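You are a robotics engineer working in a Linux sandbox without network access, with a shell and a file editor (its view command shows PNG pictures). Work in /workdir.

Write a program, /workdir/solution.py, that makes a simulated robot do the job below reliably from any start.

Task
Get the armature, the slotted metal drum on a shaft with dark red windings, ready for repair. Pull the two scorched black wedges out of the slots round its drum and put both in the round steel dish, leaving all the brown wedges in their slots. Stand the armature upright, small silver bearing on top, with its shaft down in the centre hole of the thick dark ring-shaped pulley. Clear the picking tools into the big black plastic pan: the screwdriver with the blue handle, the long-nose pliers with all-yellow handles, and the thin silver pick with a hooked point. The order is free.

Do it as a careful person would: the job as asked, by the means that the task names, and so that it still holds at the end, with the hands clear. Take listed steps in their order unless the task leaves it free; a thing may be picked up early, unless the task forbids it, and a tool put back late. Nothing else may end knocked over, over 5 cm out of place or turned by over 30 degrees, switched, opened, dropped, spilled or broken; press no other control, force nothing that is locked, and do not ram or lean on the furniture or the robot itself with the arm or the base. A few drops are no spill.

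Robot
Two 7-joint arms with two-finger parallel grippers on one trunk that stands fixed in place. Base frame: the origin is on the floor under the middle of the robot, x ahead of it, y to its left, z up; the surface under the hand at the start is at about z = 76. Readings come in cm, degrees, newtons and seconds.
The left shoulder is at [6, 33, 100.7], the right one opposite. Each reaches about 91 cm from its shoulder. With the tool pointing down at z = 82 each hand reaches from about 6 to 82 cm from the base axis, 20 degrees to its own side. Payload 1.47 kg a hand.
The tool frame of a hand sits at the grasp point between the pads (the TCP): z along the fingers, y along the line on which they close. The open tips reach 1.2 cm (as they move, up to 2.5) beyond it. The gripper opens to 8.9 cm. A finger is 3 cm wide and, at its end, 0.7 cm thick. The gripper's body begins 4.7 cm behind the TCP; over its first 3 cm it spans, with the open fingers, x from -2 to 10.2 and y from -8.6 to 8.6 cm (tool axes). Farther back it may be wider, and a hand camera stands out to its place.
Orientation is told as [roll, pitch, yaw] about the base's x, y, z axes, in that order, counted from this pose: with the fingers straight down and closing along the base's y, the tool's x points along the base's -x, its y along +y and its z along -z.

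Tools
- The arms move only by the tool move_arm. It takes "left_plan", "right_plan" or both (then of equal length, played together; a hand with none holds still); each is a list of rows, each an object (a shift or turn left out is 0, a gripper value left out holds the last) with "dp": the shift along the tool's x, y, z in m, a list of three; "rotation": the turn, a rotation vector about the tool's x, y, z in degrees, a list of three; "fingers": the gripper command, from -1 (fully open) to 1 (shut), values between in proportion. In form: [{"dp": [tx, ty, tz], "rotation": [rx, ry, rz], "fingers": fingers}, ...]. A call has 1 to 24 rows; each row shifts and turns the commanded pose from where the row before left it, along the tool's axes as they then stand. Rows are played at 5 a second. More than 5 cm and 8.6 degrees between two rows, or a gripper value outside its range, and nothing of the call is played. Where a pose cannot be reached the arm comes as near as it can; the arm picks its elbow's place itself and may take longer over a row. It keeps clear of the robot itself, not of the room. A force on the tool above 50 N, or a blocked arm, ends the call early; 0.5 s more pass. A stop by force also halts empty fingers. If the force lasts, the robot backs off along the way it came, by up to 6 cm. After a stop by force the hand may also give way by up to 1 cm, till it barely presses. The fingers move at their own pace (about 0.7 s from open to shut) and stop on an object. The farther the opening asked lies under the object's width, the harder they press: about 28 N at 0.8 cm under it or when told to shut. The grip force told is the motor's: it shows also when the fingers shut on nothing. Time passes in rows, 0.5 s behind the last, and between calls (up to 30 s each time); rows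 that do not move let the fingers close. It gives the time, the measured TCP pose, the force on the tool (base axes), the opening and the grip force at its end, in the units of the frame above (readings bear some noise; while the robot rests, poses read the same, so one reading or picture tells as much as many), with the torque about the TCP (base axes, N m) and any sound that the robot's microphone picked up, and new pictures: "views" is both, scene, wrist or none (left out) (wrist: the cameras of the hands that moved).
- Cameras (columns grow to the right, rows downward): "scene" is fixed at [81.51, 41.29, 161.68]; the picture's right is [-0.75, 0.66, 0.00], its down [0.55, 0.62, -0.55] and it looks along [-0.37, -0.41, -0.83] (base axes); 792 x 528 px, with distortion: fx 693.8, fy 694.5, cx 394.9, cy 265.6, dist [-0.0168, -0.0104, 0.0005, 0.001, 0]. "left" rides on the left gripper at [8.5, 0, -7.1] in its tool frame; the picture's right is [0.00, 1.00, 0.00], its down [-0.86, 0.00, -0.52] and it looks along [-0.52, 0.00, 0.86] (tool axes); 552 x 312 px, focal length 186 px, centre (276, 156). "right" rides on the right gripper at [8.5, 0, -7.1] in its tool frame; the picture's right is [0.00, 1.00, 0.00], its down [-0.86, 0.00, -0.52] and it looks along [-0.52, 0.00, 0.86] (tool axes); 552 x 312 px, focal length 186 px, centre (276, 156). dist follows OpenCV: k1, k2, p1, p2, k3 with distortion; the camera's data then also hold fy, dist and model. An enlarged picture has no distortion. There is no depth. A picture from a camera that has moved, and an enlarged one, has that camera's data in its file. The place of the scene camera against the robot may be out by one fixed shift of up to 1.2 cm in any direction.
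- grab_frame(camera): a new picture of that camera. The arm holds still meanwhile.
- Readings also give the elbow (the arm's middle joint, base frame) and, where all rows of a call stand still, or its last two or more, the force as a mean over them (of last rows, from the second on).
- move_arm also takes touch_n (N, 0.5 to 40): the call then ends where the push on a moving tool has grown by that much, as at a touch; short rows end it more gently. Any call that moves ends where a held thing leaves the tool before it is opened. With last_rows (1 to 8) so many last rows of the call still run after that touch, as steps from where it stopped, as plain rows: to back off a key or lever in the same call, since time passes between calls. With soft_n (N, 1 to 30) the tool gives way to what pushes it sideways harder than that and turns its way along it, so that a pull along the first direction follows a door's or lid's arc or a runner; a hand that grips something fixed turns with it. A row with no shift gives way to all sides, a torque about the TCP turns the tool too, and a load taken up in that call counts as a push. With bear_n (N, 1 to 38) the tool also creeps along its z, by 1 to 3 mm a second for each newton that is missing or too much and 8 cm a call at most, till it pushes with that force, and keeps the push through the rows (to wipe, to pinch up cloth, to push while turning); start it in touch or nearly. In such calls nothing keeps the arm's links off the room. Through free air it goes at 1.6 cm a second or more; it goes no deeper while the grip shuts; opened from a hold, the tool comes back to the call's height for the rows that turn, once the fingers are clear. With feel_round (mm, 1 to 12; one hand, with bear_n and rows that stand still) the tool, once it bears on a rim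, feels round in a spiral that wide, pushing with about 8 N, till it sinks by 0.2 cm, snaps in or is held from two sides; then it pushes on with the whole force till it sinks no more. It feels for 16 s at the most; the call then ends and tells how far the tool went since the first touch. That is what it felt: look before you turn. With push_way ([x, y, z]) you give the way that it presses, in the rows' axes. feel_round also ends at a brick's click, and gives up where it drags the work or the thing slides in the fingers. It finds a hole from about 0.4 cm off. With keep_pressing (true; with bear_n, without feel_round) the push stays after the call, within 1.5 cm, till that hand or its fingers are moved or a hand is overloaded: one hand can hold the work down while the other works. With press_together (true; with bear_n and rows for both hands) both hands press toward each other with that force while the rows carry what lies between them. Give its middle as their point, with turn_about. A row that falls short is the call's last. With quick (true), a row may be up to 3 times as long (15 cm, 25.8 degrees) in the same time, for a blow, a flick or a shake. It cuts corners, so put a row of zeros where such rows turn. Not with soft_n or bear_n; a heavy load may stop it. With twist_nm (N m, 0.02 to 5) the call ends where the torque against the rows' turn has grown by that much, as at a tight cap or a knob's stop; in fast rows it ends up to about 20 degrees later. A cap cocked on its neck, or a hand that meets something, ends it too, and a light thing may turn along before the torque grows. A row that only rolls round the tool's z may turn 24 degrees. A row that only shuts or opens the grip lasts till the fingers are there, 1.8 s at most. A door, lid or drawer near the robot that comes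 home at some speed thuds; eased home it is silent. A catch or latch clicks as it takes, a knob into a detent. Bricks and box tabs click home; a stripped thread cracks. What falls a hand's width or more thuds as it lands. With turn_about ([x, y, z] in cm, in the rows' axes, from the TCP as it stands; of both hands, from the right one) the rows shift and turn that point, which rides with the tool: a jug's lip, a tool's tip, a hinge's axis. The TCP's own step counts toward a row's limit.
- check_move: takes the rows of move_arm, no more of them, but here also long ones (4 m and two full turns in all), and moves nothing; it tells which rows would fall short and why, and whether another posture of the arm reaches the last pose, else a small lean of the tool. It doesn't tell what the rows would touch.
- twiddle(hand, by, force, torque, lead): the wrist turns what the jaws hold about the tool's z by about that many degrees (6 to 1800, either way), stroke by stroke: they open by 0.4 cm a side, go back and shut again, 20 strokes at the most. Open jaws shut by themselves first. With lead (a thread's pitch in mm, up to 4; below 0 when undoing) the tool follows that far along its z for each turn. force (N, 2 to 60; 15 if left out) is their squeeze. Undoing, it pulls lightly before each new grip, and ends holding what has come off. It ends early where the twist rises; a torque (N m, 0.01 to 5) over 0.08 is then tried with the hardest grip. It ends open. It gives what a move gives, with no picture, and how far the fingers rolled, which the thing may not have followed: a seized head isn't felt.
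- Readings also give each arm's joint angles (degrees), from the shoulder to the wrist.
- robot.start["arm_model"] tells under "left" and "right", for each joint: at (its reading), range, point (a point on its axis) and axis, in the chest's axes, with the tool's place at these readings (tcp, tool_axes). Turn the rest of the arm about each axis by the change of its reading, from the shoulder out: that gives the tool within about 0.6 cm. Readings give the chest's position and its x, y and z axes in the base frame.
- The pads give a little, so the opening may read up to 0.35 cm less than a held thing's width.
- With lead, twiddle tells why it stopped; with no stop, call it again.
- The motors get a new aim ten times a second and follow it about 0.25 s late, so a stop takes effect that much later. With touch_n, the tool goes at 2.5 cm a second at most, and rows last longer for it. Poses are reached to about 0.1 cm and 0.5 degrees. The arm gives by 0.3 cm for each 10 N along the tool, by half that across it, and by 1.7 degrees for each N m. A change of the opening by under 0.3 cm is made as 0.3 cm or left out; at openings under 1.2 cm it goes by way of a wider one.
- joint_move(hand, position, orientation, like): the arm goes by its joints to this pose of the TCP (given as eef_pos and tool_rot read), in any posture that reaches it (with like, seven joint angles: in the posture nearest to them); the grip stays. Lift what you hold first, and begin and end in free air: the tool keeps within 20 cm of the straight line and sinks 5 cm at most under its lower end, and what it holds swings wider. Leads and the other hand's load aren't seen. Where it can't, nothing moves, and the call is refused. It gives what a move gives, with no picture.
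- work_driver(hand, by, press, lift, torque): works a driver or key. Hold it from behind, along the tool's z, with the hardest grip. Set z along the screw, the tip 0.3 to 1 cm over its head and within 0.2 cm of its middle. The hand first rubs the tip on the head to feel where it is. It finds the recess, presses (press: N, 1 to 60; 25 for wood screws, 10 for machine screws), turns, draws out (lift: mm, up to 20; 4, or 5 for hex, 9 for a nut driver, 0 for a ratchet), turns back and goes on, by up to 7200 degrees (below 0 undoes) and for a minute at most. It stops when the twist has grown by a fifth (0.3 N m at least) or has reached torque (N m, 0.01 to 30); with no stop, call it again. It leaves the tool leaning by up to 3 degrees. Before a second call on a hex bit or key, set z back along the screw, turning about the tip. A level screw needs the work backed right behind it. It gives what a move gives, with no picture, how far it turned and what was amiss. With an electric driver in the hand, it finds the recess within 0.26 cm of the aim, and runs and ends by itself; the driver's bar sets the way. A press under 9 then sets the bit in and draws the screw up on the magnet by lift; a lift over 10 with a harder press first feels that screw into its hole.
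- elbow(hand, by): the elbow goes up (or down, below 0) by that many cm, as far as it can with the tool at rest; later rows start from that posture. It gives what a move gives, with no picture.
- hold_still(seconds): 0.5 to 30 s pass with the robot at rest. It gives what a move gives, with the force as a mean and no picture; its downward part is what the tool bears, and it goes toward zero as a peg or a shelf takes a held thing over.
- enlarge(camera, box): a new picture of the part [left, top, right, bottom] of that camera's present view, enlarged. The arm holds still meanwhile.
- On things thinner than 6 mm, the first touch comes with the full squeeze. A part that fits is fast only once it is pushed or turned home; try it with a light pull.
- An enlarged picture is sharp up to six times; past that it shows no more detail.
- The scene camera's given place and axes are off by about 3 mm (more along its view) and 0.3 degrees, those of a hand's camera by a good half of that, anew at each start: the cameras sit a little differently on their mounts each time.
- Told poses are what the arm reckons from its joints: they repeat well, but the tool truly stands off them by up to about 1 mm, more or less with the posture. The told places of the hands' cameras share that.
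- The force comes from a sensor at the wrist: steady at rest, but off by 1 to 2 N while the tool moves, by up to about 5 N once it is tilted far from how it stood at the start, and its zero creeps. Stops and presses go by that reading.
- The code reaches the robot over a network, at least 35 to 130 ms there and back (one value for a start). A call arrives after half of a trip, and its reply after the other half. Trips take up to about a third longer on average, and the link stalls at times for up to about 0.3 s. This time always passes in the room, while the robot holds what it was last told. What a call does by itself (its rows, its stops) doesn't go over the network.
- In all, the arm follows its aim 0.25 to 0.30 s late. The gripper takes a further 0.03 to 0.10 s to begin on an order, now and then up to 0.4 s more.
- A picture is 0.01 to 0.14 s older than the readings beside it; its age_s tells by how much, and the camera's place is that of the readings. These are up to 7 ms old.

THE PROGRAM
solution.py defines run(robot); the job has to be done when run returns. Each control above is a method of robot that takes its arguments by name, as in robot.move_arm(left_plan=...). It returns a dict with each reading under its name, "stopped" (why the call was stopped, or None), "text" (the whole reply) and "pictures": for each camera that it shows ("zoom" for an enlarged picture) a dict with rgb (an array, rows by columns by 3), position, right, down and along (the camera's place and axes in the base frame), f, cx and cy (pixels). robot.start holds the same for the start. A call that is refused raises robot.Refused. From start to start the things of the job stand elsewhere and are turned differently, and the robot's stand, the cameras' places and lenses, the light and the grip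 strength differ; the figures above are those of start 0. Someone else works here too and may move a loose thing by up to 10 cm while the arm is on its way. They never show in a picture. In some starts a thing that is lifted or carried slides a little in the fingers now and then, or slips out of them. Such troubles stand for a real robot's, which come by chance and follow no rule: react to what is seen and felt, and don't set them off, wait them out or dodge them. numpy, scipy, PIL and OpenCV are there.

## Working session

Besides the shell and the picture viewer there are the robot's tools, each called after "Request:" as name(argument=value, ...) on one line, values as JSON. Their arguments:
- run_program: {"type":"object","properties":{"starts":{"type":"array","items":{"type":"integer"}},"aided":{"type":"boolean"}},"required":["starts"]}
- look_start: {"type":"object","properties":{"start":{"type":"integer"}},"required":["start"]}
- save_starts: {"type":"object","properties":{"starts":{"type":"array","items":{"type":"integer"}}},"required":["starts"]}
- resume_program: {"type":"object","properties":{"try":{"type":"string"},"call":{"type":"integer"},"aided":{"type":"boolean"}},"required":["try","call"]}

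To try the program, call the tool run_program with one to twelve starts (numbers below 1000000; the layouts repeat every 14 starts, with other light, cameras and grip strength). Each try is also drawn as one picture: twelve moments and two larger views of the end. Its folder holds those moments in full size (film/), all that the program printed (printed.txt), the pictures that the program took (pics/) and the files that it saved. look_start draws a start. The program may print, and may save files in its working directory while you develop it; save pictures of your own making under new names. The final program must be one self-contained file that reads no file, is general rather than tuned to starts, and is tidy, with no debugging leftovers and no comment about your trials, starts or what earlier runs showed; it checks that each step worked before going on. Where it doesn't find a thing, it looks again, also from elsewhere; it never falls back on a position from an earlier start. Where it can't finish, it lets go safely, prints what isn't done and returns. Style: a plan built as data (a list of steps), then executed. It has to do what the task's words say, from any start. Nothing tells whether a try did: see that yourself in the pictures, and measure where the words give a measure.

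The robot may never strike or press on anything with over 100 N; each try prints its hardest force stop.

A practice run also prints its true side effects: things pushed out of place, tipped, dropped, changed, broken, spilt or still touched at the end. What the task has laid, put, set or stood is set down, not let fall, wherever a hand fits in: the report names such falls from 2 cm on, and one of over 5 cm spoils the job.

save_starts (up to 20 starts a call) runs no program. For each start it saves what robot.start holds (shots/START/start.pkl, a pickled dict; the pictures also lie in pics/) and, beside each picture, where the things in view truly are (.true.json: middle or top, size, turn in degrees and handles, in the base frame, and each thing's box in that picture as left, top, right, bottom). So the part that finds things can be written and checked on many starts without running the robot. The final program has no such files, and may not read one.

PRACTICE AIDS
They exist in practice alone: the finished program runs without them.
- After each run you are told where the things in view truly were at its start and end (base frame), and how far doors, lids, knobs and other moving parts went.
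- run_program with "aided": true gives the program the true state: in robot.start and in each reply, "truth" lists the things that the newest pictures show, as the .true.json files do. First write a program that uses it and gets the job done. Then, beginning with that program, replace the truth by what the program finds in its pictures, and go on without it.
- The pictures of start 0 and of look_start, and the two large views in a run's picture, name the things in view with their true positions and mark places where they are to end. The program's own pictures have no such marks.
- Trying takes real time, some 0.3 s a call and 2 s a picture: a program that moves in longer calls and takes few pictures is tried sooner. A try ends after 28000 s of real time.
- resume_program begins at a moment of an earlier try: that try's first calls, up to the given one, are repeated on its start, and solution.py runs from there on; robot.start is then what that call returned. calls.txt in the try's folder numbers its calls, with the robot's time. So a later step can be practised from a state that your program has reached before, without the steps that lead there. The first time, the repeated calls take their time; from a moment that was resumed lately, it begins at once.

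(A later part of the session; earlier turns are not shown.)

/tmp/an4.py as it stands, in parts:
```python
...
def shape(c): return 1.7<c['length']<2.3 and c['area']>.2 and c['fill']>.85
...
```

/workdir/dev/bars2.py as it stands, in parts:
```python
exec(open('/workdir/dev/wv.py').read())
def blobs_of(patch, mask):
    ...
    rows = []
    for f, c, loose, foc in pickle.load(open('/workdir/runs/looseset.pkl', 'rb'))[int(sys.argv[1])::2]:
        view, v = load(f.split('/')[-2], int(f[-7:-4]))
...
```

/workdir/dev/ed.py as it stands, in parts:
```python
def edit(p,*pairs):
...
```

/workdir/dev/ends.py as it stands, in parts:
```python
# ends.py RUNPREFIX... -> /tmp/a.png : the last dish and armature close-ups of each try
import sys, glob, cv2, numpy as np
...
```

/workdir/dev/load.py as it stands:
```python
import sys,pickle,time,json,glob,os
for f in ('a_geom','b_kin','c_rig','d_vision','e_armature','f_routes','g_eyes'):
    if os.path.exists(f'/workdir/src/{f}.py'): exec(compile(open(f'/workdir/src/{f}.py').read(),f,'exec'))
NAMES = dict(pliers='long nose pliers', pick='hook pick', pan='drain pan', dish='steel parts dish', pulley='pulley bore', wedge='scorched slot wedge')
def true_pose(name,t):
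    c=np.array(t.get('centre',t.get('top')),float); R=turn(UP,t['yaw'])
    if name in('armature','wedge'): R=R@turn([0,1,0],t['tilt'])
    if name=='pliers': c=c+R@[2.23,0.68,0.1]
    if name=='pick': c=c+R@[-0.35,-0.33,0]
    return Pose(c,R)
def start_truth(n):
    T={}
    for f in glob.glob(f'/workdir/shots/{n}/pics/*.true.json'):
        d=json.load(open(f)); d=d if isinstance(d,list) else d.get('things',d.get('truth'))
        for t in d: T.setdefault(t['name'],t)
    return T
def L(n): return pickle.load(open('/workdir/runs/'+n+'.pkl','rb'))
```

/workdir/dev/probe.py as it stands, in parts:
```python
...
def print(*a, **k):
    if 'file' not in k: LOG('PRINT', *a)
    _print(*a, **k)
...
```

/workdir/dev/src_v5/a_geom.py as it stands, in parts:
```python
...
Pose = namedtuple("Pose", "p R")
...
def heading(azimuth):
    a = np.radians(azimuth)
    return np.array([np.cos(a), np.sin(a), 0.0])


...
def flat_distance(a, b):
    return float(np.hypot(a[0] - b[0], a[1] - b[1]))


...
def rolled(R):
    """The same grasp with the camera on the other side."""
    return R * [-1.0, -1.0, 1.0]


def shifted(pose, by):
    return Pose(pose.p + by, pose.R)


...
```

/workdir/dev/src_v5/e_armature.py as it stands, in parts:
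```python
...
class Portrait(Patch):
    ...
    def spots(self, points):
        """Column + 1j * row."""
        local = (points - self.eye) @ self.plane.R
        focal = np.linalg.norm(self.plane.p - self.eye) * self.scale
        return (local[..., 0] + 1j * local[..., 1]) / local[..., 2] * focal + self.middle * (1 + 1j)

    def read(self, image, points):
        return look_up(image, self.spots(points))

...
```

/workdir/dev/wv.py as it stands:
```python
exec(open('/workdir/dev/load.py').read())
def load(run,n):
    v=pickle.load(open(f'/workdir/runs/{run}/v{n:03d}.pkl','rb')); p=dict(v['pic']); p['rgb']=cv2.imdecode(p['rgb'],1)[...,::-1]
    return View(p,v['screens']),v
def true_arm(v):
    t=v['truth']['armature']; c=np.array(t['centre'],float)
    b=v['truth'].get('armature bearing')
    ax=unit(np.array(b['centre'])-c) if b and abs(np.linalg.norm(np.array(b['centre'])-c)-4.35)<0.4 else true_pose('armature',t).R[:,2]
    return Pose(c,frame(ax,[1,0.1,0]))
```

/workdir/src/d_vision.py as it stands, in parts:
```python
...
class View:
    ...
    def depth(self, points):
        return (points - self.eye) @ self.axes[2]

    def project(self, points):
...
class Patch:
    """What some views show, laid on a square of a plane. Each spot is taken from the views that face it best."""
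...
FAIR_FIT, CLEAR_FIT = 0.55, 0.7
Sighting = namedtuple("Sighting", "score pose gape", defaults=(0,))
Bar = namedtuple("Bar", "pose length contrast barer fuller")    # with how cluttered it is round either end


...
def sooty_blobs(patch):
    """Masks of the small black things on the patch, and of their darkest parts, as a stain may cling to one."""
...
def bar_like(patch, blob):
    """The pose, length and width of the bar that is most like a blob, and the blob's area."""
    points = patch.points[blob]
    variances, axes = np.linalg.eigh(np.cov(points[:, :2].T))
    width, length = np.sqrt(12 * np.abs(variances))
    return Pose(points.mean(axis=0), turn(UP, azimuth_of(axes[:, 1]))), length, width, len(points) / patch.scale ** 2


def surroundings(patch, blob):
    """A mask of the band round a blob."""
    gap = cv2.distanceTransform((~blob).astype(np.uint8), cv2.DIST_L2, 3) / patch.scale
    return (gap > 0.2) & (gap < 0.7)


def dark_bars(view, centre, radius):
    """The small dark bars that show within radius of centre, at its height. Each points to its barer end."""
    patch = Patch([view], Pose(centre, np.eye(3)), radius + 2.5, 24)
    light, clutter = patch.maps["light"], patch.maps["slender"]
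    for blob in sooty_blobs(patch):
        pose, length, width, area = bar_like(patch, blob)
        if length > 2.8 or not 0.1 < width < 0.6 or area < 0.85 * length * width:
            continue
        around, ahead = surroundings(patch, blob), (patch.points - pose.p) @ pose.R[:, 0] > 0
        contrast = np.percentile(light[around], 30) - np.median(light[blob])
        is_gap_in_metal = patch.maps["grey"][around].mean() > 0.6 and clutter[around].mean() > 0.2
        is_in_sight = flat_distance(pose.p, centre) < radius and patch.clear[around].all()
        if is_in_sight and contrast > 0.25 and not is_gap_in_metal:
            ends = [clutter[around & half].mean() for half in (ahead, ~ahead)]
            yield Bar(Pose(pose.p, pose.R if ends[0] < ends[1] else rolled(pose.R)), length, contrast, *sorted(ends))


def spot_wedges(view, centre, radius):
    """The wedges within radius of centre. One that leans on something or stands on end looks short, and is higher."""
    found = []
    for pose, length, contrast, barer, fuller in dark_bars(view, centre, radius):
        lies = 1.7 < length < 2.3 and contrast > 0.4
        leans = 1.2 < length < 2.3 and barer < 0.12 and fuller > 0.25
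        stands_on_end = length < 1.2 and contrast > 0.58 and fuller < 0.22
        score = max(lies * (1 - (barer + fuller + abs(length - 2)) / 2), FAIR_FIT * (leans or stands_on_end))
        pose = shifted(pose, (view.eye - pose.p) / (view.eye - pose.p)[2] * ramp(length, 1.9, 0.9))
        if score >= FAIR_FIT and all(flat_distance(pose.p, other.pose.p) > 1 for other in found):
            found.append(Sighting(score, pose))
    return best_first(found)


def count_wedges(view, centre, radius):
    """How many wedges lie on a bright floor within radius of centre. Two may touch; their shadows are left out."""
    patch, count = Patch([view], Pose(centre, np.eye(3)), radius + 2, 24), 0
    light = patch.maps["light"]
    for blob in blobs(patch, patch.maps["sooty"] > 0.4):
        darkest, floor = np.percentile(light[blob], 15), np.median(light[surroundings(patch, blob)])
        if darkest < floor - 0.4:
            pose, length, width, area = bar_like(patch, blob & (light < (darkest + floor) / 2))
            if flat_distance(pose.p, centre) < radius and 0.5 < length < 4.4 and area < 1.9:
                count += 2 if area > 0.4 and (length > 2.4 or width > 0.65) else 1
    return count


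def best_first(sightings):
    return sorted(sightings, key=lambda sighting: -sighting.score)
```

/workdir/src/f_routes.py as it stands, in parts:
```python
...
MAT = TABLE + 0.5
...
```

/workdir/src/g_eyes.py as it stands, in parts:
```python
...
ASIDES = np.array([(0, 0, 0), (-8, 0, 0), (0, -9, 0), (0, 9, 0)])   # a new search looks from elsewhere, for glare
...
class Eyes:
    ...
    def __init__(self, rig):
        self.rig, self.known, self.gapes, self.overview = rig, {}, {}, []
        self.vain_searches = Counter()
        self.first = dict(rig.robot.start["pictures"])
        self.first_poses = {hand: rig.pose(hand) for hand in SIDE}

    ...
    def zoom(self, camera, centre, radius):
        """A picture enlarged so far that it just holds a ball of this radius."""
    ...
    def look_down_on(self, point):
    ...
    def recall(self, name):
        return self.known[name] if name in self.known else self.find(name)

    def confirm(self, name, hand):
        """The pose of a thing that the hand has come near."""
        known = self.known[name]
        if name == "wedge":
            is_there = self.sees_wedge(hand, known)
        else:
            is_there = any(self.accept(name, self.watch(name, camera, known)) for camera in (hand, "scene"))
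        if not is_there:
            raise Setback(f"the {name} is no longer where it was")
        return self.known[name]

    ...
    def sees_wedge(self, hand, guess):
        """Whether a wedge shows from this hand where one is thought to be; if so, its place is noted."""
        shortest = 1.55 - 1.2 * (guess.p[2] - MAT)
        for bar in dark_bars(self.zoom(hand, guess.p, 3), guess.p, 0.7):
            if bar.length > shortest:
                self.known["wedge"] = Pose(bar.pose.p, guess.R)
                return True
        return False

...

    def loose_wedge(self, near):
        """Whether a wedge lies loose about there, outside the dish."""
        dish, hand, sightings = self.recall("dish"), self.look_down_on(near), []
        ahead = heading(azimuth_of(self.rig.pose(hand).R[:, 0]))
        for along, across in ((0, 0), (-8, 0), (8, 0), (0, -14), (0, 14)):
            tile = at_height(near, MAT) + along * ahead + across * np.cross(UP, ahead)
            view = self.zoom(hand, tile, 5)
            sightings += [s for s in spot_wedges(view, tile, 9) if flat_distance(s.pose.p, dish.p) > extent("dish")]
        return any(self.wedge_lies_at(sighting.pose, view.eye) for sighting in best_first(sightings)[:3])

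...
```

Request:
run_program(starts=[143,144,145,146], aided=true)

```text
start 143: the program ran to its end; ended at 420 s after 301 calls; force stops 0; side effects: none; picture: runs/056_start143/film.png
truly, at the start (base frame, cm): steel parts dish middle [34.4, -23.5, 78.1], turned -46.0 degrees; scorched slot wedge middle [61.6, -3.0, 83.3], turned -132.0 degrees; armature middle [62.7, -4.8, 80.2], turned -132.0 degrees; pulley bore top [75.2, -1.9, 76.8], turned -90.0 degrees; screwdriver middle [67.0, -25.1, 77.8], turned 17.0 degrees; drain pan middle [33.3, 24.6, 78.9], turned -89.0 degrees; long nose pliers middle [69.5, -29.1, 77.0], turned 14.0 degrees; hook pick middle [59.7, 1.9, 76.9], turned -32.0 degrees; compressor shaft middle [57.6, 15.4, 87.8], turned to -0.0 degrees (shut 0.0, open 360.0); compressor middle [58.0, 16.1, 82.0], turned -90.0 degrees; socket wrench middle [53.4, 5.0, 76.8], turned 4.0 degrees; cold chisel middle [62.9, 8.3, 77.0], turned 1.0 degrees; armature bearing middle [60.4, -7.4, 82.9], turned to -0.0 degrees (shut 0.0, open 360.0); screw middle [67.9, 12.0, 76.8], turned -60.0 degrees; 8 mm spanner middle [66.1, 2.4, 76.7], turned 147.0 degrees; short socket middle [71.5, 6.1, 77.6], turned 5.0 degrees
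truly, at the end (base frame, cm): scorched slot wedge middle [34.4, -25.8, 77.5], turned 45.0 degrees; steel parts dish middle [34.4, -23.5, 78.1], turned -46.0 degrees; armature middle [74.9, -1.9, 82.3], turned 30.0 degrees; screwdriver middle [67.0, -25.1, 77.8], turned 17.0 degrees; drain pan middle [33.3, 24.6, 78.9], turned -89.0 degrees; long nose pliers middle [69.5, -29.1, 77.0], turned 14.0 degrees; hook pick middle [59.7, 1.9, 76.9], turned -32.0 degrees
truly, parts that move: compressor shaft turns from 0 (shut) to 360 (open) degrees: -0 at the start, -0 to -0 on the way, -0 at the end; armature bearing turns from 0 (shut) to 360 (open) degrees: -0 at the start, -1.5 to -0 on the way, -1.5 at the end; long nose pliers handle turns from 0 (shut) to 32 (open) degrees: 0 at the start, 0 to 0 on the way, 0 at the end; puller tip slides from -50 (shut) to 20 (open) mm: -0 at the start, -0 to -0 on the way, -0 at the end; puller right jaw turns from -8 (shut) to 30 (open) degrees: -0 at the start, -0 to -0 on the way, -0 at the end; pulley bearing turns from 0 (shut) to 360 (open) degrees: -0 at the start, -0 to -0 on the way, 0 at the end; puller left jaw turns from -8 (shut) to 30 (open) degrees: -0 at the start, -0 to -0 on the way, -0 at the end
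Setback on the way to 'one scorched wedge lies in the dish': the wedge slipped out of the fingers.
Setback on the way to 'one scorched wedge lies in the dish': the wedge slipped out of the fingers.
Lost on the way to 'both scorched wedges lie in the dish': a wedge is nowhere to be seen.
Lost on the way to 'both scorched wedges lie in the dish': a wedge is nowhere to be seen.
Not done: both scorched wedges lie in the dish.

start 144: the program ran to its end; ended at 409 s after 289 calls; force stops 0; side effects: none; picture: runs/056_start144/film.png
truly, at the start (base frame, cm): scorched slot wedge middle [64.1, 5.1, 83.7], turned -132.0 degrees; steel parts dish middle [39.5, -8.4, 78.1], turned 104.0 degrees; scorched slot wedge middle [61.6, 7.0, 83.3], turned -132.0 degrees; armature middle [62.7, 5.2, 80.2], turned -132.0 degrees; pulley bore top [75.2, 8.1, 76.8], turned -90.0 degrees; screwdriver middle [67.0, -15.1, 77.8], turned 17.0 degrees; drain pan middle [28.7, 25.3, 78.9], turned -93.0 degrees; long nose pliers middle [69.5, -19.1, 77.0], turned 14.0 degrees; hook pick middle [59.7, 11.9, 76.9], turned -32.0 degrees; compressor shaft middle [57.6, 25.4, 87.8], turned to -0.0 degrees (shut 0.0, open 360.0); compressor middle [58.0, 26.1, 82.0], turned -90.0 degrees; socket wrench middle [53.4, 15.0, 76.8], turned 4.0 degrees; armature bearing middle [60.4, 2.6, 82.9], turned to -0.0 degrees (shut 0.0, open 360.0); slot wedge middle [64.2, 6.8, 82.9], turned -132.0 degrees; wire scrap middle [54.5, 3.4, 76.6], turned -82.0 degrees; cold chisel middle [62.9, 18.3, 77.0], turned 1.0 degrees
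truly, at the end (base frame, cm): scorched slot wedge middle [61.4, 0.2, 77.3], turned -57.0 degrees; steel parts dish middle [39.5, -8.4, 78.1], turned 104.0 degrees; armature middle [75.7, 8.1, 82.3], turned 30.0 degrees; screwdriver middle [67.0, -15.1, 77.8], turned 17.0 degrees; drain pan middle [28.7, 25.3, 78.9], turned -93.0 degrees; long nose pliers middle [69.5, -19.1, 77.0], turned 14.0 degrees; hook pick middle [59.7, 11.9, 76.9], turned -32.0 degrees
truly, parts that move: compressor shaft turns from 0 (shut) to 360 (open) degrees: -0 at the start, -0 to -0 on the way, -0 at the end; armature bearing turns from 0 (shut) to 360 (open) degrees: -0 at the start, -0 to -0 on the way, 0 at the end; long nose pliers handle turns from 0 (shut) to 32 (open) degrees: 0 at the start, 0 to 0 on the way, 0 at the end; puller tip slides from -50 (shut) to 20 (open) mm: -0 at the start, -0 to -0 on the way, -0 at the end; puller right jaw turns from -8 (shut) to 30 (open) degrees: -0 at the start, -0 to -0 on the way, -0 at the end; pulley bearing turns from 0 (shut) to 360 (open) degrees: -0 at the start, -0 to -0 on the way, -0 at the end; puller left jaw turns from -8 (shut) to 30 (open) degrees: -0 at the start, -0 to -0 on the way, -0 at the end
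Setback on the way to 'one scorched wedge lies in the dish': the wedge slipped out of the fingers.
Setback on the way to 'both scorched wedges lie in the dish': the wedge slipped out of the fingers.
Lost on the way to 'both scorched wedges lie in the dish': a wedge is nowhere to be seen.
Lost on the way to 'both scorched wedges lie in the dish': a wedge is nowhere to be seen.
Not done: both scorched wedges lie in the dish.

start 145: the program ran to its end; ended at 444 s after 320 calls; force stops 0; side effects: none; picture: runs/056_start145/film.png
truly, at the start (base frame, cm): scorched slot wedge middle [69.1, 5.1, 83.7], turned -132.0 degrees; steel parts dish middle [45.3, -31.9, 78.1], turned -3.0 degrees; scorched slot wedge middle [66.6, 7.0, 83.3], turned -132.0 degrees; armature middle [67.7, 5.2, 80.2], turned -132.0 degrees; pulley bore top [80.2, 8.1, 76.8], turned -90.0 degrees; screwdriver middle [72.0, -15.1, 77.8], turned 17.0 degrees; drain pan middle [34.1, -4.2, 78.9], turned -75.0 degrees; long nose pliers middle [74.5, -19.1, 77.0], turned 14.0 degrees; hook pick middle [64.7, 11.9, 76.9], turned -32.0 degrees; compressor shaft middle [62.6, 25.4, 87.8], turned to -0.0 degrees (shut 0.0, open 360.0); socket wrench middle [58.4, 15.0, 76.8], turned 4.0 degrees; armature bearing middle [65.4, 2.6, 82.9], turned to -0.0 degrees (shut 0.0, open 360.0); slot wedge middle [66.5, 8.1, 81.8], turned -132.0 degrees; wire scrap middle [59.5, 3.4, 76.6], turned -82.0 degrees; compressor middle [63.0, 26.1, 82.0], turned -90.0 degrees; slot wedge middle [68.3, 7.5, 82.8], turned -132.0 degrees
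truly, at the end (base frame, cm): scorched slot wedge middle [66.6, 0.0, 77.4], turned -52.0 degrees; steel parts dish middle [45.3, -31.9, 78.1], turned -3.0 degrees; scorched slot wedge middle [45.0, -34.5, 78.4], turned 99.0 degrees; armature middle [80.4, 8.0, 82.3], turned 37.0 degrees; pulley bore top [80.2, 8.1, 76.8], turned -90.0 degrees; screwdriver middle [72.0, -15.1, 77.8], turned 17.0 degrees; drain pan middle [34.1, -4.2, 78.9], turned -75.0 degrees; long nose pliers middle [74.5, -19.1, 77.0], turned 14.0 degrees; hook pick middle [64.7, 11.9, 76.9], turned -32.0 degrees
truly, parts that move: compressor shaft turns from 0 (shut) to 360 (open) degrees: -0 at the start, -0 to -0 on the way, -0 at the end; armature bearing turns from 0 (shut) to 360 (open) degrees: -0 at the start, -8 to 0.1 on the way, -8 at the end; long nose pliers handle turns from 0 (shut) to 32 (open) degrees: 0 at the start, 0 to 0 on the way, 0 at the end; puller tip slides from -50 (shut) to 20 (open) mm: -0 at the start, -0 to -0 on the way, -0 at the end; puller right jaw turns from -8 (shut) to 30 (open) degrees: -0 at the start, -0 to -0 on the way, -0 at the end; pulley bearing turns from 0 (shut) to 360 (open) degrees: 0 at the start, 0 to 0 on the way, -0 at the end
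Setback on the way to 'one scorched wedge lies in the dish': the wedge slipped out of the fingers.
Setback on the way to 'one scorched wedge lies in the dish': the wedge slipped out of the fingers.
Lost on the way to 'both scorched wedges lie in the dish': a wedge is nowhere to be seen.
Lost on the way to 'both scorched wedges lie in the dish': a wedge is nowhere to be seen.
Not done: both scorched wedges lie in the dish.

start 146: the program ran to its end; ended at 411 s after 291 calls; force stops 0; side effects: none; picture: runs/056_start146/film.png
truly, at the start (base frame, cm): scorched slot wedge middle [64.1, 5.2, 83.7], turned -132.0 degrees; steel parts dish middle [36.8, -12.0, 78.1], turned 7.0 degrees; scorched slot wedge middle [61.6, 7.0, 83.3], turned -132.0 degrees; armature middle [62.7, 5.2, 80.2], turned -132.0 degrees; pulley bore top [75.2, 8.1, 76.8], turned -90.0 degrees; screwdriver middle [67.0, -15.1, 77.8], turned 17.0 degrees; drain pan middle [33.5, 12.3, 78.9], turned -80.0 degrees; long nose pliers middle [69.5, -19.1, 77.0], turned 14.0 degrees; hook pick middle [59.7, 11.9, 76.9], turned -32.0 degrees; compressor shaft middle [57.6, 25.4, 87.8], turned to -0.0 degrees (shut 0.0, open 360.0); compressor middle [58.0, 26.1, 82.0], turned -90.0 degrees; socket wrench middle [53.4, 15.0, 76.8], turned 4.0 degrees; armature bearing middle [60.4, 2.6, 82.9], turned to -0.0 degrees (shut 0.0, open 360.0); cold chisel middle [62.9, 18.4, 77.0], turned 1.0 degrees; wire scrap middle [54.5, 3.4, 76.6], turned -82.0 degrees; slot wedge middle [65.4, 5.2, 82.4], turned -132.0 degrees
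truly, at the end (base frame, cm): scorched slot wedge middle [61.8, 0.1, 77.4], turned -42.0 degrees; steel parts dish middle [36.8, -12.0, 78.1], turned 7.0 degrees; armature middle [74.9, 8.2, 82.3], turned 31.0 degrees; screwdriver middle [67.0, -15.1, 77.8], turned 17.0 degrees; drain pan middle [33.5, 12.3, 78.9], turned -80.0 degrees; long nose pliers middle [69.5, -19.1, 77.0], turned 14.0 degrees; hook pick middle [59.7, 11.9, 76.9], turned -32.0 degrees
truly, parts that move: compressor shaft turns from 0 (shut) to 360 (open) degrees: -0 at the start, -0 to -0 on the way, -0 at the end; armature bearing turns from 0 (shut) to 360 (open) degrees: -0 at the start, -1.8 to 0.1 on the way, -1.7 at the end; long nose pliers handle turns from 0 (shut) to 32 (open) degrees: 0 at the start, 0 to 0 on the way, 0 at the end; puller tip slides from -50 (shut) to 20 (open) mm: -0 at the start, -0 to -0 on the way, -0 at the end; puller right jaw turns from -8 (shut) to 30 (open) degrees: -0 at the start, -0 to -0 on the way, -0 at the end; pulley bearing turns from 0 (shut) to 360 (open) degrees: -0 at the start, -0 to -0 on the way, -0 at the end; puller left jaw turns from -8 (shut) to 30 (open) degrees: -0 at the start, -0 to -0 on the way, -0 at the end
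Setback on the way to 'one scorched wedge lies in the dish': the wedge slipped out of the fingers.
Setback on the way to 'both scorched wedges lie in the dish': the wedge slipped out of the fingers.
Lost on the way to 'both scorched wedges lie in the dish': a wedge is nowhere to be seen.
Lost on the way to 'both scorched wedges lie in the dish': a wedge is nowhere to be seen.
Not done: both scorched wedges lie in the dish.
```

```bash
cd /workdir; for s in 143 144 145 146; do echo "=== $s"; grep -E "ROUTE|DROP|STOP|PRINT|clasp|feel|lower|wedges \(|count" runs/056_start$s/log.txt | cut -c1-150 | uniq -f2; done; cat > /tmp/nf2.py <<'EOF'
exec(open('/workdir/dev/wv.py').read())
rows=[]
for run in sorted(glob.glob('/workdir/runs/%s_start*'%sys.argv[1])):
    run=os.path.basename(run); spots=[]
    for f in sorted(glob.glob(f'/workdir/runs/{run}/v*.pkl')):
        n=int(f[-7:-4]); view,v=load(run,n)
        if not any('loose_wedge' in c or 'sees_wedge' in c for c in v['ctx']): continue
        dish=v['truth']['steel parts dish']['centre']
        for t in v['wedges']:
            w=np.array(t['centre'])
            if w[2]>80 or flat_distance(w,dish)<7: continue
            px=view.project(w); h,wd=view.rgb.shape[:2]
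            if not(35<px[0]<wd-35 and 35<px[1]<h-35) or view.clear[int(px[1]),int(px[0])]==0: continue
            if any(np.linalg.norm(view.eye-e)<2 and np.linalg.norm(w-x)<.3 for e,x in spots): continue
            spots.append((view.eye,w))
            patch=Patch([view],Pose(w,np.eye(3)),2.5,24)
            pix=np.clip(view.project(patch.points)-.5,-9,9999).astype(np.float32)
            im=cv2.remap(view.rgb,pix,None,cv2.INTER_LINEAR).astype(np.uint8)[...,::-1].copy()
            s=cv2.cvtColor((patch.maps['sooty']*255).astype(np.uint8),cv2.COLOR_GRAY2BGR)
            im=cv2.resize(np.hstack([im,s]),None,fx=1.5,fy=1.5)
            cv2.putText(im,f'{run[-3:]} v{n} t{t["tilt"]}',(2,12),0,.45,(0,255,255)); rows.append(im)
            print(run[-3:],n,'tilt',t['tilt'],'slant',((view.eye-w)[:2]/(view.eye-w)[2]).round(2),[tuple(np.round(b[1:4],2).tolist()) for b in (bar_like(patch,x) for x in sooty_blobs(patch)) if flat_distance(b[0].p,w)<.9][:3],'|',[np.round(b[1:],2).tolist() for b in dark_bars(view,w,.9)][:2])
while len(rows)%4: rows.append(0*rows[0])
cv2.imwrite('/tmp/a.png',np.vstack([np.hstack(rows[i:i+4]) for i in range(0,len(rows),4)]))
EOF
python3 /tmp/nf2.py 056
```

```text
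=== 143
ROUTE armature left (0, 45, True, 0, 161) t 62
  clasp left 7.57 N 28.0
  lower armature high by -0.05
ROUTE pull right (62, 0) t 147
  clasp left 2.29 N 28.8
  feel right 0.52 z 84.55
  clasp right 0.16 N 24.2
DROP wedge 1 at [59.01, -5.64, 76.5] off [0.0, 0.01, 0.49]
PRINT Setback on the way to 'one scorched wedge lies in the dish': the wedge slipped out of the fingers.
  v32 wedges count 0 true [[59.1, -5.2, 77.5]]
ROUTE pull right (45, 0) t 246
  clasp left 2.29 N 27.9
  feel right 0.67 z 85.17
  clasp right 0.16 N 23.8
DROP wedge 2 at [60.07, -9.17, 76.5] off [1.06, 1.45, 4.57]
PRINT Setback on the way to 'one scorched wedge lies in the dish': the wedge slipped out of the fingers.
  v50 wedges count 0 true [[59.1, -5.2, 77.5]]
  v54 wedges (0.89, [62.3, -8.6]) true [[62.3, -8.6, 76.6], [59.1, -5.2, 77.5]]
  v58 wedges (0.66, [54.2, 13.2]) true [[59.1, -5.2, 77.5]]
ROUTE wedge right (0, 0, 28, 56) t 331
  feel right 0.95 z 79.46
  clasp right 0.39 N 25.4
  lower wedge high by 0.63
  v63 wedges count 1 true [[34.4, -25.8, 77.5], [59.1, -5.2, 77.5]]
PRINT Lost on the way to 'both scorched wedges lie in the dish': a wedge is nowhere to be seen.
  v83 wedges count 1 true [[34.4, -25.8, 77.5], [59.1, -5.2, 77.5]]
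PRINT Lost on the way to 'both scorched wedges lie in the dish': a wedge is nowhere to be seen.
  v98 wedges count 1 true [[34.4, -25.8, 77.5], [59.1, -5.2, 77.5]]
PRINT Not done: both scorched wedges lie in the dish.
=== 144
ROUTE armature left (0, 45, True, 0, 162) t 63
  clasp left 7.56 N 27.9
  lower armature high by 0.13
ROUTE pull right (45, 0) t 146
  clasp left 2.7 N 27.7
  feel right 0.74 z 85.22
  clasp right 0.15 N 23.8
DROP wedge 1 at [64.8, 4.73, 76.5] off [0.07, 0.02, 0.26]
PRINT Setback on the way to 'one scorched wedge lies in the dish': the wedge slipped out of the fingers.
  v32 wedges count 0 true [[72.1, 7.4, 83.7], [65.1, 5.1, 77.5]]
  v36 wedges (0.55, [65.2, 5.2]) true [[72.1, 7.4, 83.7], [65.1, 5.1, 77.5]]
ROUTE wedge left (0, 0, 18, -9) t 225
  feel left 0.98 z 79.42
  clasp left 0.15 N 23.7
  lower wedge high by 0.76
  v45 wedges count 0 true [[72.1, 7.4, 83.7], [39.5, -10.7, 78.4]]
  v46 wedges count 1 true [[72.1, 7.4, 83.7], [39.5, -10.7, 78.4]]
ROUTE pull right (54, 0) t 290
  clasp left 2.7 N 27.8
  feel right 0.85 z 84.97
  clasp right 0.15 N 24.0
DROP wedge 2 at [61.02, 0.93, 76.5] off [0.04, 0.01, 0.34]
PRINT Setback on the way to 'both scorched wedges lie in the dish': the wedge slipped out of the fingers.
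  v56 wedges count 0 true [[61.4, 0.2, 77.3], [39.5, -10.7, 78.4]]
  v57 wedges count 1 true [[61.4, 0.2, 77.3], [39.5, -10.7, 78.4]]
  v68 wedges (0.65, [70.5, -6.8]) true [[61.4, 0.2, 77.3], [39.5, -10.7, 78.4]]
PRINT Lost on the way to 'both scorched wedges lie in the dish': a wedge is nowhere to be seen.
  v73 wedges count 0 true [[61.4, 0.2, 77.3], [39.5, -10.7, 78.4]]
  v74 wedges count 1 true [[61.4, 0.2, 77.3], [39.5, -10.7, 78.4]]
  v80 wedges (0.65, [70.5, -6.8]) true [[61.4, 0.2, 77.3], [39.5, -10.7, 78.4]]
PRINT Lost on the way to 'both scorched wedges lie in the dish': a wedge is nowhere to be seen.
PRINT Not done: both scorched wedges lie in the dish.
=== 145
ROUTE armature left (0, 45, True, 0, 161) t 62
  feel left 0.17 z 87.21
  clasp left 7.56 N 28.2
  lower armature high by -0.22
ROUTE pull right (45, 0) t 146
  clasp left 2.27 N 28.0
  feel right 0.55 z 85.07
  clasp right 0.17 N 23.9
DROP wedge 1 at [69.58, 4.34, 76.5] off [-0.01, -0.0, 0.23]
PRINT Setback on the way to 'one scorched wedge lies in the dish': the wedge slipped out of the fingers.
  v31 wedges count 0 true [[77.0, 7.2, 83.7], [69.7, 4.7, 77.5]]
ROUTE pull right (54, 0) t 245
  feel right 0.16 z 89.01
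  clasp left 2.24 N 27.9
  feel right 0.52 z 84.75
  clasp right 0.17 N 23.5
DROP wedge 2 at [66.42, 0.91, 76.5] off [-0.21, -0.0, 0.2]
PRINT Setback on the way to 'one scorched wedge lies in the dish': the wedge slipped out of the fingers.
  v49 wedges count 0 true [[66.6, 0.0, 77.4], [69.7, 4.7, 77.5]]
  v55 wedges (0.55, [69.8, 4.4]) true [[66.6, 0.0, 77.4], [69.7, 4.7, 77.5]]
  v56 wedges (0.69, [75.5, -7.1]) true [[66.6, 0.0, 77.4], [69.7, 4.7, 77.5]]
ROUTE wedge right (0, 180, -15, 93) t 333
  feel right 0.17 z 85.2
  feel right 0.91 z 79.31
  clasp right 0.17 N 23.9
  lower wedge high by 0.25
  v64 wedges count 1 true [[66.6, 0.0, 77.4], [45.0, -34.5, 78.4]]
  v71 wedges count 0 true [[66.6, 0.0, 77.4], [45.0, -34.5, 78.4]]
  v72 wedges count 1 true [[66.6, 0.0, 77.4], [45.0, -34.5, 78.4]]
  v76 wedges (0.69, [75.4, -7.1]) true [[66.6, 0.0, 77.4], [45.0, -34.5, 78.4]]
PRINT Lost on the way to 'both scorched wedges lie in the dish': a wedge is nowhere to be seen.
  v86 wedges count 1 true [[66.6, 0.0, 77.4], [45.0, -34.5, 78.4]]
  v93 wedges (0.67, [75.4, -7.1]) true [[66.6, 0.0, 77.4], [45.0, -34.5, 78.4]]
PRINT Lost on the way to 'both scorched wedges lie in the dish': a wedge is nowhere to be seen.
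  v103 wedges count 1 true [[66.6, 0.0, 77.4], [45.0, -34.5, 78.4]]
PRINT Not done: both scorched wedges lie in the dish.
=== 146
ROUTE armature left (0, 45, True, 0, 161) t 63
  clasp left 7.56 N 27.6
  lower armature high by 0.02
ROUTE pull right (45, 0) t 141
  clasp left 2.67 N 28.3
  feel right 0.56 z 85.02
  clasp right 0.15 N 23.9
DROP wedge 1 at [64.09, 4.54, 76.5] off [0.04, -0.07, 0.24]
PRINT Setback on the way to 'one scorched wedge lies in the dish': the wedge slipped out of the fingers.
  v32 wedges count 0 true [[71.8, 7.4, 83.7], [64.3, 4.9, 77.5]]
  v36 wedges (0.55, [64.4, 4.8]) true [[71.8, 7.4, 83.7], [64.3, 4.9, 77.5]]
ROUTE wedge left (0, 0, 18, -8) t 224
  feel left 0.93 z 79.37
  clasp left 0.15 N 23.8
  lower wedge high by 0.51
  v45 wedges count 1 true [[71.8, 7.4, 83.7], [37.0, -14.2, 78.4]]
ROUTE pull right (54, 0) t 285
  clasp left 2.28 N 28.3
  feel right 0.5 z 84.76
  clasp right 0.15 N 24.0
DROP wedge 2 at [61.15, 0.77, 76.5] off [0.07, 0.04, 0.23]
PRINT Setback on the way to 'both scorched wedges lie in the dish': the wedge slipped out of the fingers.
  v55 wedges count 0 true [[61.8, 0.1, 77.4], [37.0, -14.2, 78.4]]
  v56 wedges count 1 true [[61.8, 0.1, 77.4], [37.0, -14.2, 78.4]]
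  v66 wedges (0.55, [71.1, 8.2]) true [[61.8, 0.1, 77.4], [37.0, -14.2, 78.4]]
PRINT Lost on the way to 'both scorched wedges lie in the dish': a wedge is nowhere to be seen.
  v72 wedges count 0 true [[61.8, 0.1, 77.4], [37.0, -14.2, 78.4]]
  v73 wedges count 1 true [[61.8, 0.1, 77.4], [37.0, -14.2, 78.4]]
  v83 wedges (0.55, [71.1, 8.3]) true [[61.8, 0.1, 77.4], [37.0, -14.2, 78.4]]
PRINT Lost on the way to 'both scorched wedges lie in the dish': a wedge is nowhere to be seen.
PRINT Not done: both scorched wedges lie in the dish.
143 36 tilt 0 slant [-0.17 -0.2 ] [(0.81, 0.35, 0.25), (0.69, 0.21, 0.14)] | [[0.81, 0.47, 0.03, 0.21], [0.69, 0.56, 0.04, 0.24]]
143 54 tilt 90 slant [-0.2  -0.02] [(1.98, 0.38, 0.75), (1.91, 0.31, 0.6), (1.98, 0.38, 0.75)] | [[1.98, 0.56, 0.0, 0.21], [1.91, 0.57, 0.0, 0.18]]
143 54 tilt 0 slant [-0.1  -0.12] [(0.63, 0.37, 0.22), (0.51, 0.19, 0.1), (0.6, 0.2, 0.12)] | [[0.63, 0.38, 0.02, 0.22], [0.51, 0.47, 0.05, 0.23]]
143 59 tilt 90 slant [ 0.04 -0.25] [(2.03, 0.39, 0.79), (1.96, 0.33, 0.66), (2.03, 0.39, 0.79)] | [[2.03, 0.58, 0.0, 0.31], [1.96, 0.59, 0.0, 0.28]]
143 59 tilt 0 slant [ 0.14 -0.36] [(1.12, 0.36, 0.39), (0.94, 0.24, 0.21), (0.77, 0.24, 0.19)] | [[1.12, 0.8, 0.0, 0.17], [0.94, 1.2, 0.0, 0.23]]
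143 60 tilt 90 slant [0.04 0.21] [(2.01, 0.39, 0.79), (1.95, 0.34, 0.67), (2.01, 0.39, 0.79)] | [[2.01, 0.56, 0.0, 0.19], [1.95, 0.56, 0.01, 0.17]]
144 36 tilt 0 slant [-0.16 -0.17] [(0.76, 0.2, 0.16), (0.63, 0.17, 0.1)] | [[0.76, 0.69, 0.03, 0.18], [0.63, 0.72, 0.02, 0.16]]
144 41 tilt 0 slant [ 0.16 -0.12] [(0.58, 0.38, 0.22), (0.42, 0.29, 0.11), (0.36, 0.28, 0.1)] | [[0.58, 1.07, 0.05, 0.16], [0.42, 1.38, 0.05, 0.13]]
144 42 tilt 0 slant [0.22 0.3 ] [(1.08, 0.22, 0.24), (1.05, 0.16, 0.16), (1.04, 0.18, 0.19)] | [[1.08, 0.65, 0.03, 0.16], [1.05, 0.71, 0.03, 0.17]]
144 60 tilt 51 slant [-0.14  0.01] [(0.94, 0.34, 0.31), (0.9, 0.18, 0.16), (0.94, 0.3, 0.26)] | [[0.94, 0.4, 0.04, 0.67], [0.9, 0.53, 0.05, 0.68]]
144 84 tilt 51 slant [-0.05 -0.02] [(0.97, 0.29, 0.28), (0.91, 0.15, 0.13), (0.97, 0.29, 0.28)] | [[0.97, 0.38, 0.06, 0.67], [0.91, 0.5, 0.06, 0.7]]
145 35 tilt 0 slant [-0.16 -0.17] [(0.73, 0.21, 0.15)] | [[0.73, 0.72, 0.01, 0.22]]
145 53 tilt 36 slant [-0.13 -0.01] [(0.7, 0.36, 0.25), (0.66, 0.15, 0.1), (0.7, 0.36, 0.25)] | [[0.7, 0.39, 0.03, 0.75], [0.66, 0.48, 0.05, 0.76]]
145 55 tilt 0 slant [-0.22 -0.16] [(0.75, 0.26, 0.2), (0.66, 0.2, 0.13), (0.67, 0.19, 0.12)] | [[0.75, 0.72, 0.03, 0.21], [0.66, 0.72, 0.02, 0.21]]
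145 60 tilt 0 slant [ 0.14 -0.19] [(0.66, 0.35, 0.23), (0.49, 0.26, 0.12), (0.44, 0.26, 0.12)] | [[0.66, 1.09, 0.05, 0.21], [0.49, 1.37, 0.05, 0.23]]
145 61 tilt 0 slant [-0.56 -0.57] [(1.81, 0.24, 0.43), (1.75, 0.16, 0.27), (1.53, 0.1, 0.14)] | [[1.81, 0.79, 0.09, 0.15], [1.75, 0.77, 0.1, 0.14]]
145 80 tilt 36 slant [-0.06 -0.03] [(0.72, 0.3, 0.22), (0.72, 0.3, 0.22), (0.72, 0.3, 0.22)] | [[0.72, 0.38, 0.03, 0.75], [0.72, 0.38, 0.03, 0.75]]
146 36 tilt 0 slant [-0.15 -0.18] [(0.68, 0.22, 0.15)] | [[0.68, 0.68, 0.05, 0.16]]
146 41 tilt 0 slant [ 0.17 -0.12] [(0.5, 0.38, 0.18), (0.33, 0.27, 0.09)] | [[0.5, 1.1, 0.06, 0.18], [0.33, 1.45, 0.05, 0.2]]
146 42 tilt 0 slant [0.23 0.28] [(1.03, 0.24, 0.26), (1.0, 0.18, 0.17), (0.87, 0.11, 0.1)] | [[1.03, 0.67, 0.08, 0.11], [1.0, 0.69, 0.08, 0.12]]
146 59 tilt 42 slant [-0.16  0.01] [(0.85, 0.29, 0.24), (0.81, 0.18, 0.14), (0.79, 0.28, 0.22)] | [[0.85, 0.39, 0.06, 0.78], [0.81, 0.49, 0.08, 0.78]]
```

View /tmp/a.png

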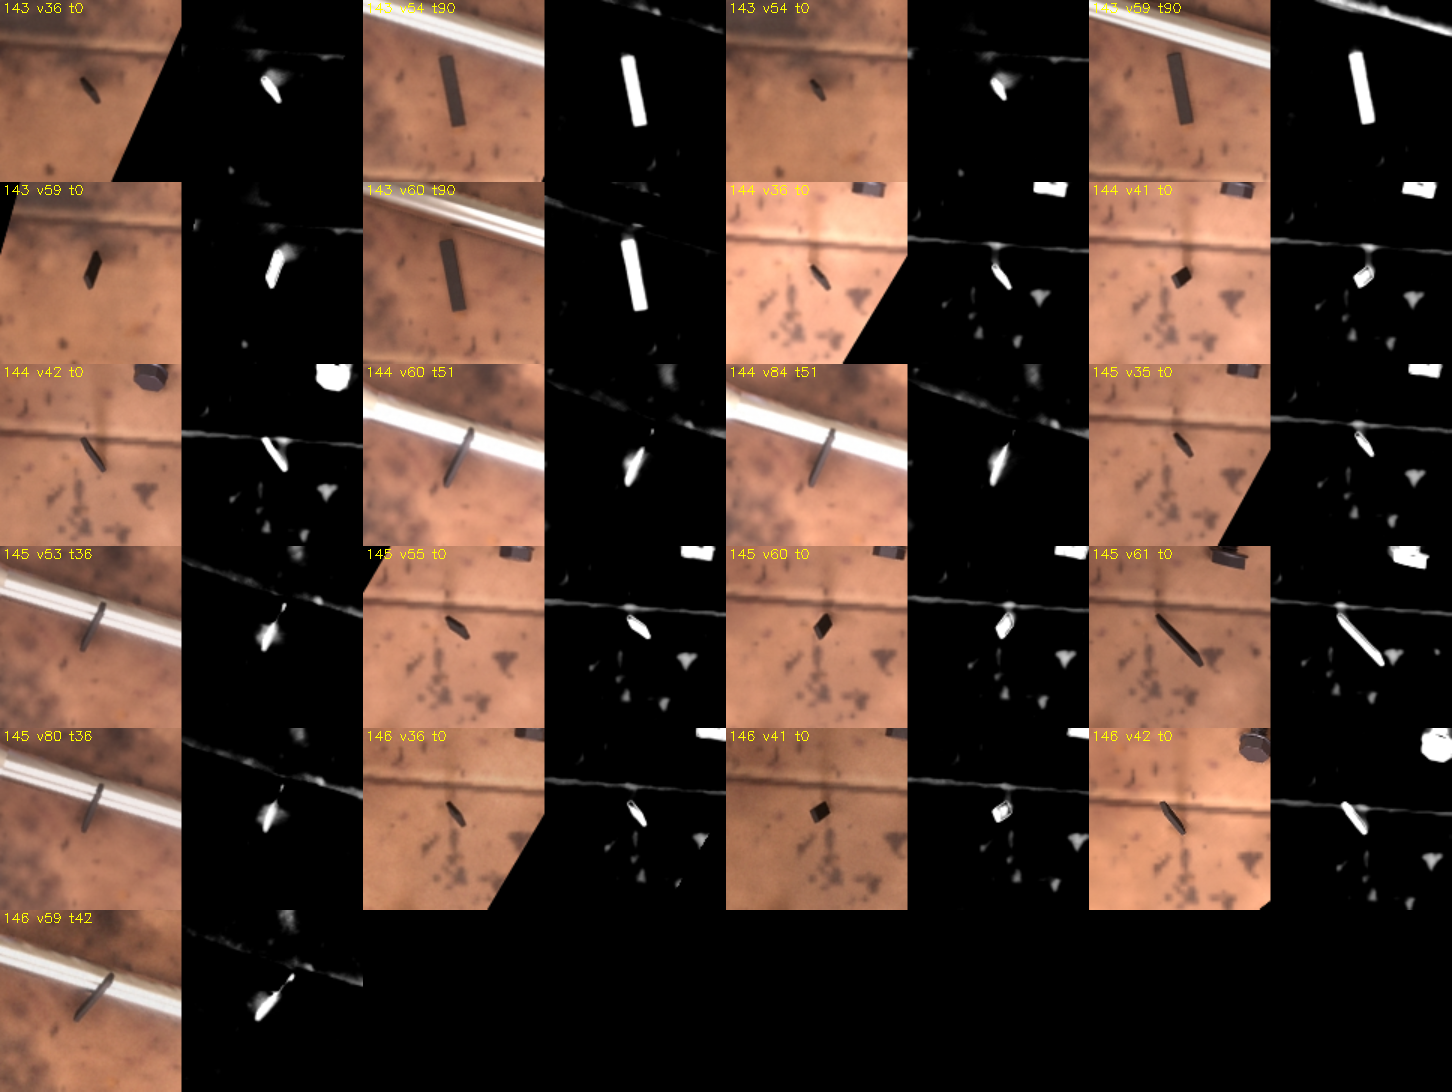

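```bash
cd /workdir; cat > /tmp/e3.py <<'EOF'
exec(open('/workdir/dev/ed.py').read())
edit('d_vision.py',
 ('Bar = namedtuple("Bar", "pose length contrast barer fuller")    # with how cluttered it is round either end\n',
  'Bar = namedtuple("Bar", "pose length width contrast barer fuller")      # with the clutter round either end\n'),
 ('''            yield Bar(Pose(pose.p, pose.R if ends[0] < ends[1] else rolled(pose.R)), length, contrast, *sorted(ends))
''', '''            pose = Pose(pose.p, pose.R if ends[0] < ends[1] else rolled(pose.R))
            yield Bar(pose, length, width, contrast, *sorted(ends))
'''),
 (("def spot_wedges(view, centre, radius):", "def count_wedges("), '''def spot_wedges(view, centre, radius):
    """The wedges within radius of centre. One that does not lie flat looks short, and its middle is higher up."""
    found = []
    for pose, length, width, contrast, barer, fuller in dark_bars(view, centre, radius):
        score = 1 - (barer + fuller + abs(length - 2)) / 2
        if 1.7 < length < 2.3 and contrast > 0.4 and score >= FAIR_FIT:
            height = 0.0
        elif barer < 0.12 and length * fuller > 0.43:               # it leans on something
            height = 0.5
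        elif fuller < 0.23 and contrast > 0.58 and width < 0.45:    # it stands on end
            height = 1.0
        else:
            continue
        pose = shifted(pose, height * (view.eye - pose.p) / (view.eye - pose.p)[2])
        if all(flat_distance(pose.p, other.pose.p) > 1 for other in found):
            found.append(Sighting(FAIR_FIT if height else score, pose))
    return best_first(found)


'''))
edit('g_eyes.py',
 ('''        shortest = 1.55 - 1.2 * (guess.p[2] - MAT)
        for bar in dark_bars(self.zoom(hand, guess.p, 3), guess.p, 0.7):
            if bar.length > shortest:
''', '''        for bar in dark_bars(self.zoom(hand, guess.p, 3), guess.p, 0.7):
            if bar.length > (1.5 if guess.p[2] < MAT + 0.2 else 0.45):
'''),
 ('''        """Whether a wedge lies loose about there, outside the dish."""
        dish, hand, sightings = self.recall("dish"), self.look_down_on(near), []
''', '''        """Whether a wedge lies loose about there, outside the dish. Each search of a place is from another side."""
        aside = ASIDES[self.searches_at[tuple(near)] % len(ASIDES)]
        self.searches_at[tuple(near)] += 1
        dish, hand, sightings = self.recall("dish"), self.look_down_on(near + 1.3 * aside), []
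'''),
 ('''        self.vain_searches = Counter()
''', '''        self.vain_searches, self.searches_at = Counter(), Counter()
'''))
EOF
python3 /tmp/e3.py; cat > /tmp/ev3.py <<'EOF'
exec(open('/workdir/dev/wv.py').read())
items=[f for f,c,loose,foc in pickle.load(open('/workdir/runs/looseset.pkl','rb')) if foc>400]
for f in sorted(glob.glob('/workdir/runs/0[35][456]_*/v*.pkl')+glob.glob('/workdir/runs/05[7-9]_*/v*.pkl')):
    if any('loose_wedge' in c for c in pickle.load(open(f,'rb'))['ctx']): items.append(f)
k=int(sys.argv[1]); ims=[]; hit=Counter()
for f in sorted(set(items))[k::2]:
    view,v=load(f.split('/')[-2],int(f[-7:-4])); h,w=view.rgb.shape[:2]
    if view.focal[0]<400: continue
    ray=view.axes.T@np.array([(w/2-view.centre[0])/view.focal[0],(h/2-view.centre[1])/view.focal[1],1]); c=view.eye+ray*(MAT-view.eye[2])/ray[2]
    dish=v['truth'].get('steel parts dish')
    for s in spot_wedges(view,c,9):
        if dish and flat_distance(s.pose.p,dish['centre'])<7.4: continue
        tw=[w for w in v['wedges'] if flat_distance(w['centre'],s.pose.p)<1.1 and w['centre'][2]<80]
        kind=round(s.pose.p[2]-MAT,1); hit[kind,bool(tw), round(tw[0]['tilt']/45) if tw else None]+=1
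        if not tw:
            px=view.project(s.pose.p); r=int(view.focal[0]/view.depth(s.pose.p)*2)
            im=cv2.resize(cv2.getRectSubPix(view.rgb.astype(np.uint8),(2*r,2*r),tuple(map(float,px))),(110,110))[...,::-1].copy()
            cv2.putText(im,'%.1f s%.2f'%(kind,s.score),(1,10),0,.4,(0,255,255)); cv2.putText(im,f[-12:-4],(1,106),0,.4,(0,255,255)); ims.append(im)
pickle.dump((ims,hit),open(f'/tmp/ev3{k}.pkl','wb'))
EOF
cat > /tmp/ev3s.py <<'EOF'
import pickle,numpy as np,cv2
a,b=[pickle.load(open(f'/tmp/ev3{k}.pkl','rb')) for k in (0,1)]
ims=a[0]+b[0]; print(sorted((a[1]+b[1]).items(),key=str))
while len(ims)%12 or not ims: ims.append(np.zeros((110,110,3),np.uint8))
cv2.imwrite('/tmp/a.png',np.vstack([np.hstack(ims[i:i+12]) for i in range(0,len(ims),12)]))
EOF
python3 /tmp/ev3.py 0 & python3 /tmp/ev3.py 1; wait; python3 /tmp/ev3s.py
```

```text
[((np.float64(0.0), False, None), 39), ((np.float64(0.0), True, 1), 3), ((np.float64(0.0), True, 2), 384), ((np.float64(0.5), False, None), 7), ((np.float64(0.5), True, 1), 26), ((np.float64(1.0), False, None), 3), ((np.float64(1.0), True, 0), 28), ((np.float64(1.0), True, 2), 2)]
```

View /tmp/a.png

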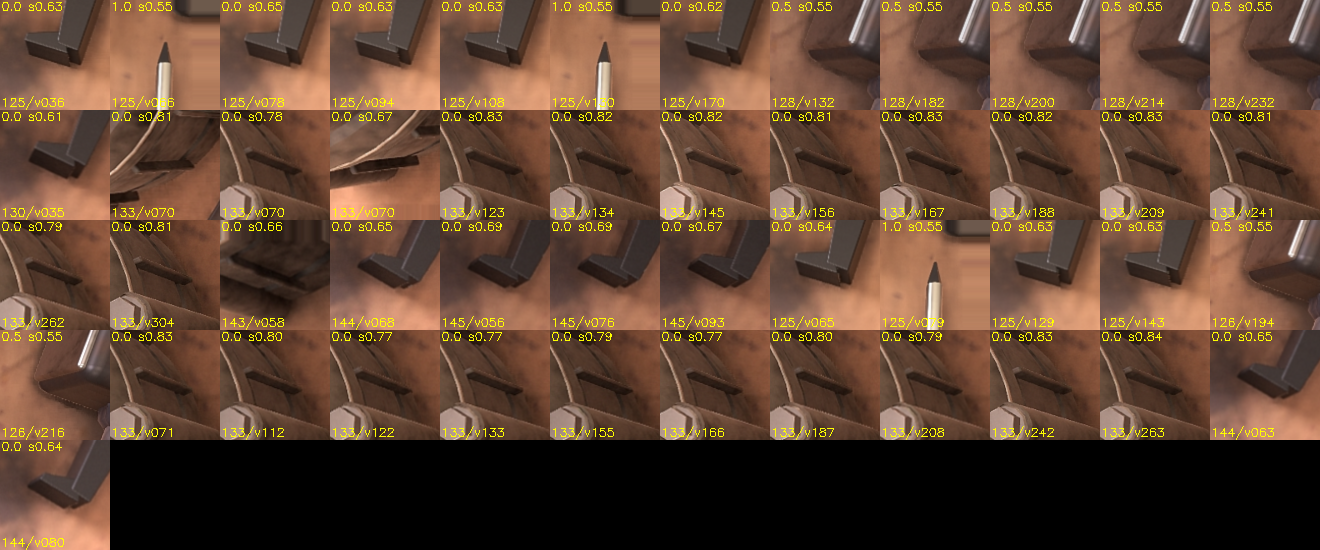

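```bash
cd /workdir; python3 - <<'EOF'
import pickle,numpy as np
rows=sum([pickle.load(open(f'/tmp/sta{k}.pkl','rb')) for k in (0,1)],[])
tips=[r for r in rows if not r['true'] and .55<r['length']<.9 and r['ends'][0]<.02 and r['contrast']>.45]
print(len(tips)); print(np.percentile([r['grey'] for r in tips],[0,10,50,90]).round(2), np.percentile([r['ends'][1] for r in tips],[0,10,50,90]).round(2))
exec(open('/workdir/dev/wv.py').read())
def show(run,n,p):
    view,v=load(run,n); p=np.array(p,float)
    patch=Patch([view],Pose(p,np.eye(3)),3,24); light=patch.maps['light']
    for blob in sooty_blobs(patch):
        pose,length,width,area=bar_like(patch,blob)
        if flat_distance(pose.p,p)<1.2:
            a=surroundings(patch,blob); print(run,n,'L%.2f grey %.2f  top-med %.2f'%(length,patch.maps['grey'][a].mean(),np.percentile(light[a],95)-np.median(light[a]))); break
for run,n in [('056_start143',36),('056_start143',59),('056_start144',36),('056_start144',41),('056_start145',35),('056_start145',60),('056_start146',36),('055_start138',66),('036_start125',33),('028_start122',42)]:
    w=[w['centre'] for w in load(run,n)[1]['wedges'] if w['tilt']==0 and w['centre'][2]<78][0]; show(run,n,w)
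for n in (66,79,110):
    view,v=load('036_start125',n); t=v['truth']['screwdriver']; p=np.array(t['centre'])+7.5*heading(t['yaw']); show('036_start125',n,p)
EOF
```

```text
61
[0.1  0.11 0.12 0.13] [0.24 0.28 0.35 0.4 ]
056_start143 36 L0.81 grey 0.00  top-med 0.12
056_start143 59 L1.12 grey 0.00  top-med 0.09
056_start144 36 L0.76 grey 0.00  top-med 0.04
056_start144 41 L0.58 grey 0.00  top-med 0.07
056_start145 35 L0.73 grey 0.00  top-med 0.10
056_start145 60 L0.66 grey 0.00  top-med 0.11
056_start146 36 L0.68 grey 0.00  top-med 0.05
055_start138 66 L0.67 grey 0.00  top-med 0.06
036_start125 33 L0.63 grey 0.05  top-med 0.13
028_start122 42 L0.71 grey 0.00  top-med 0.12
036_start125 66 L0.64 grey 0.09  top-med 0.42
036_start125 79 L0.63 grey 0.09  top-med 0.42
```

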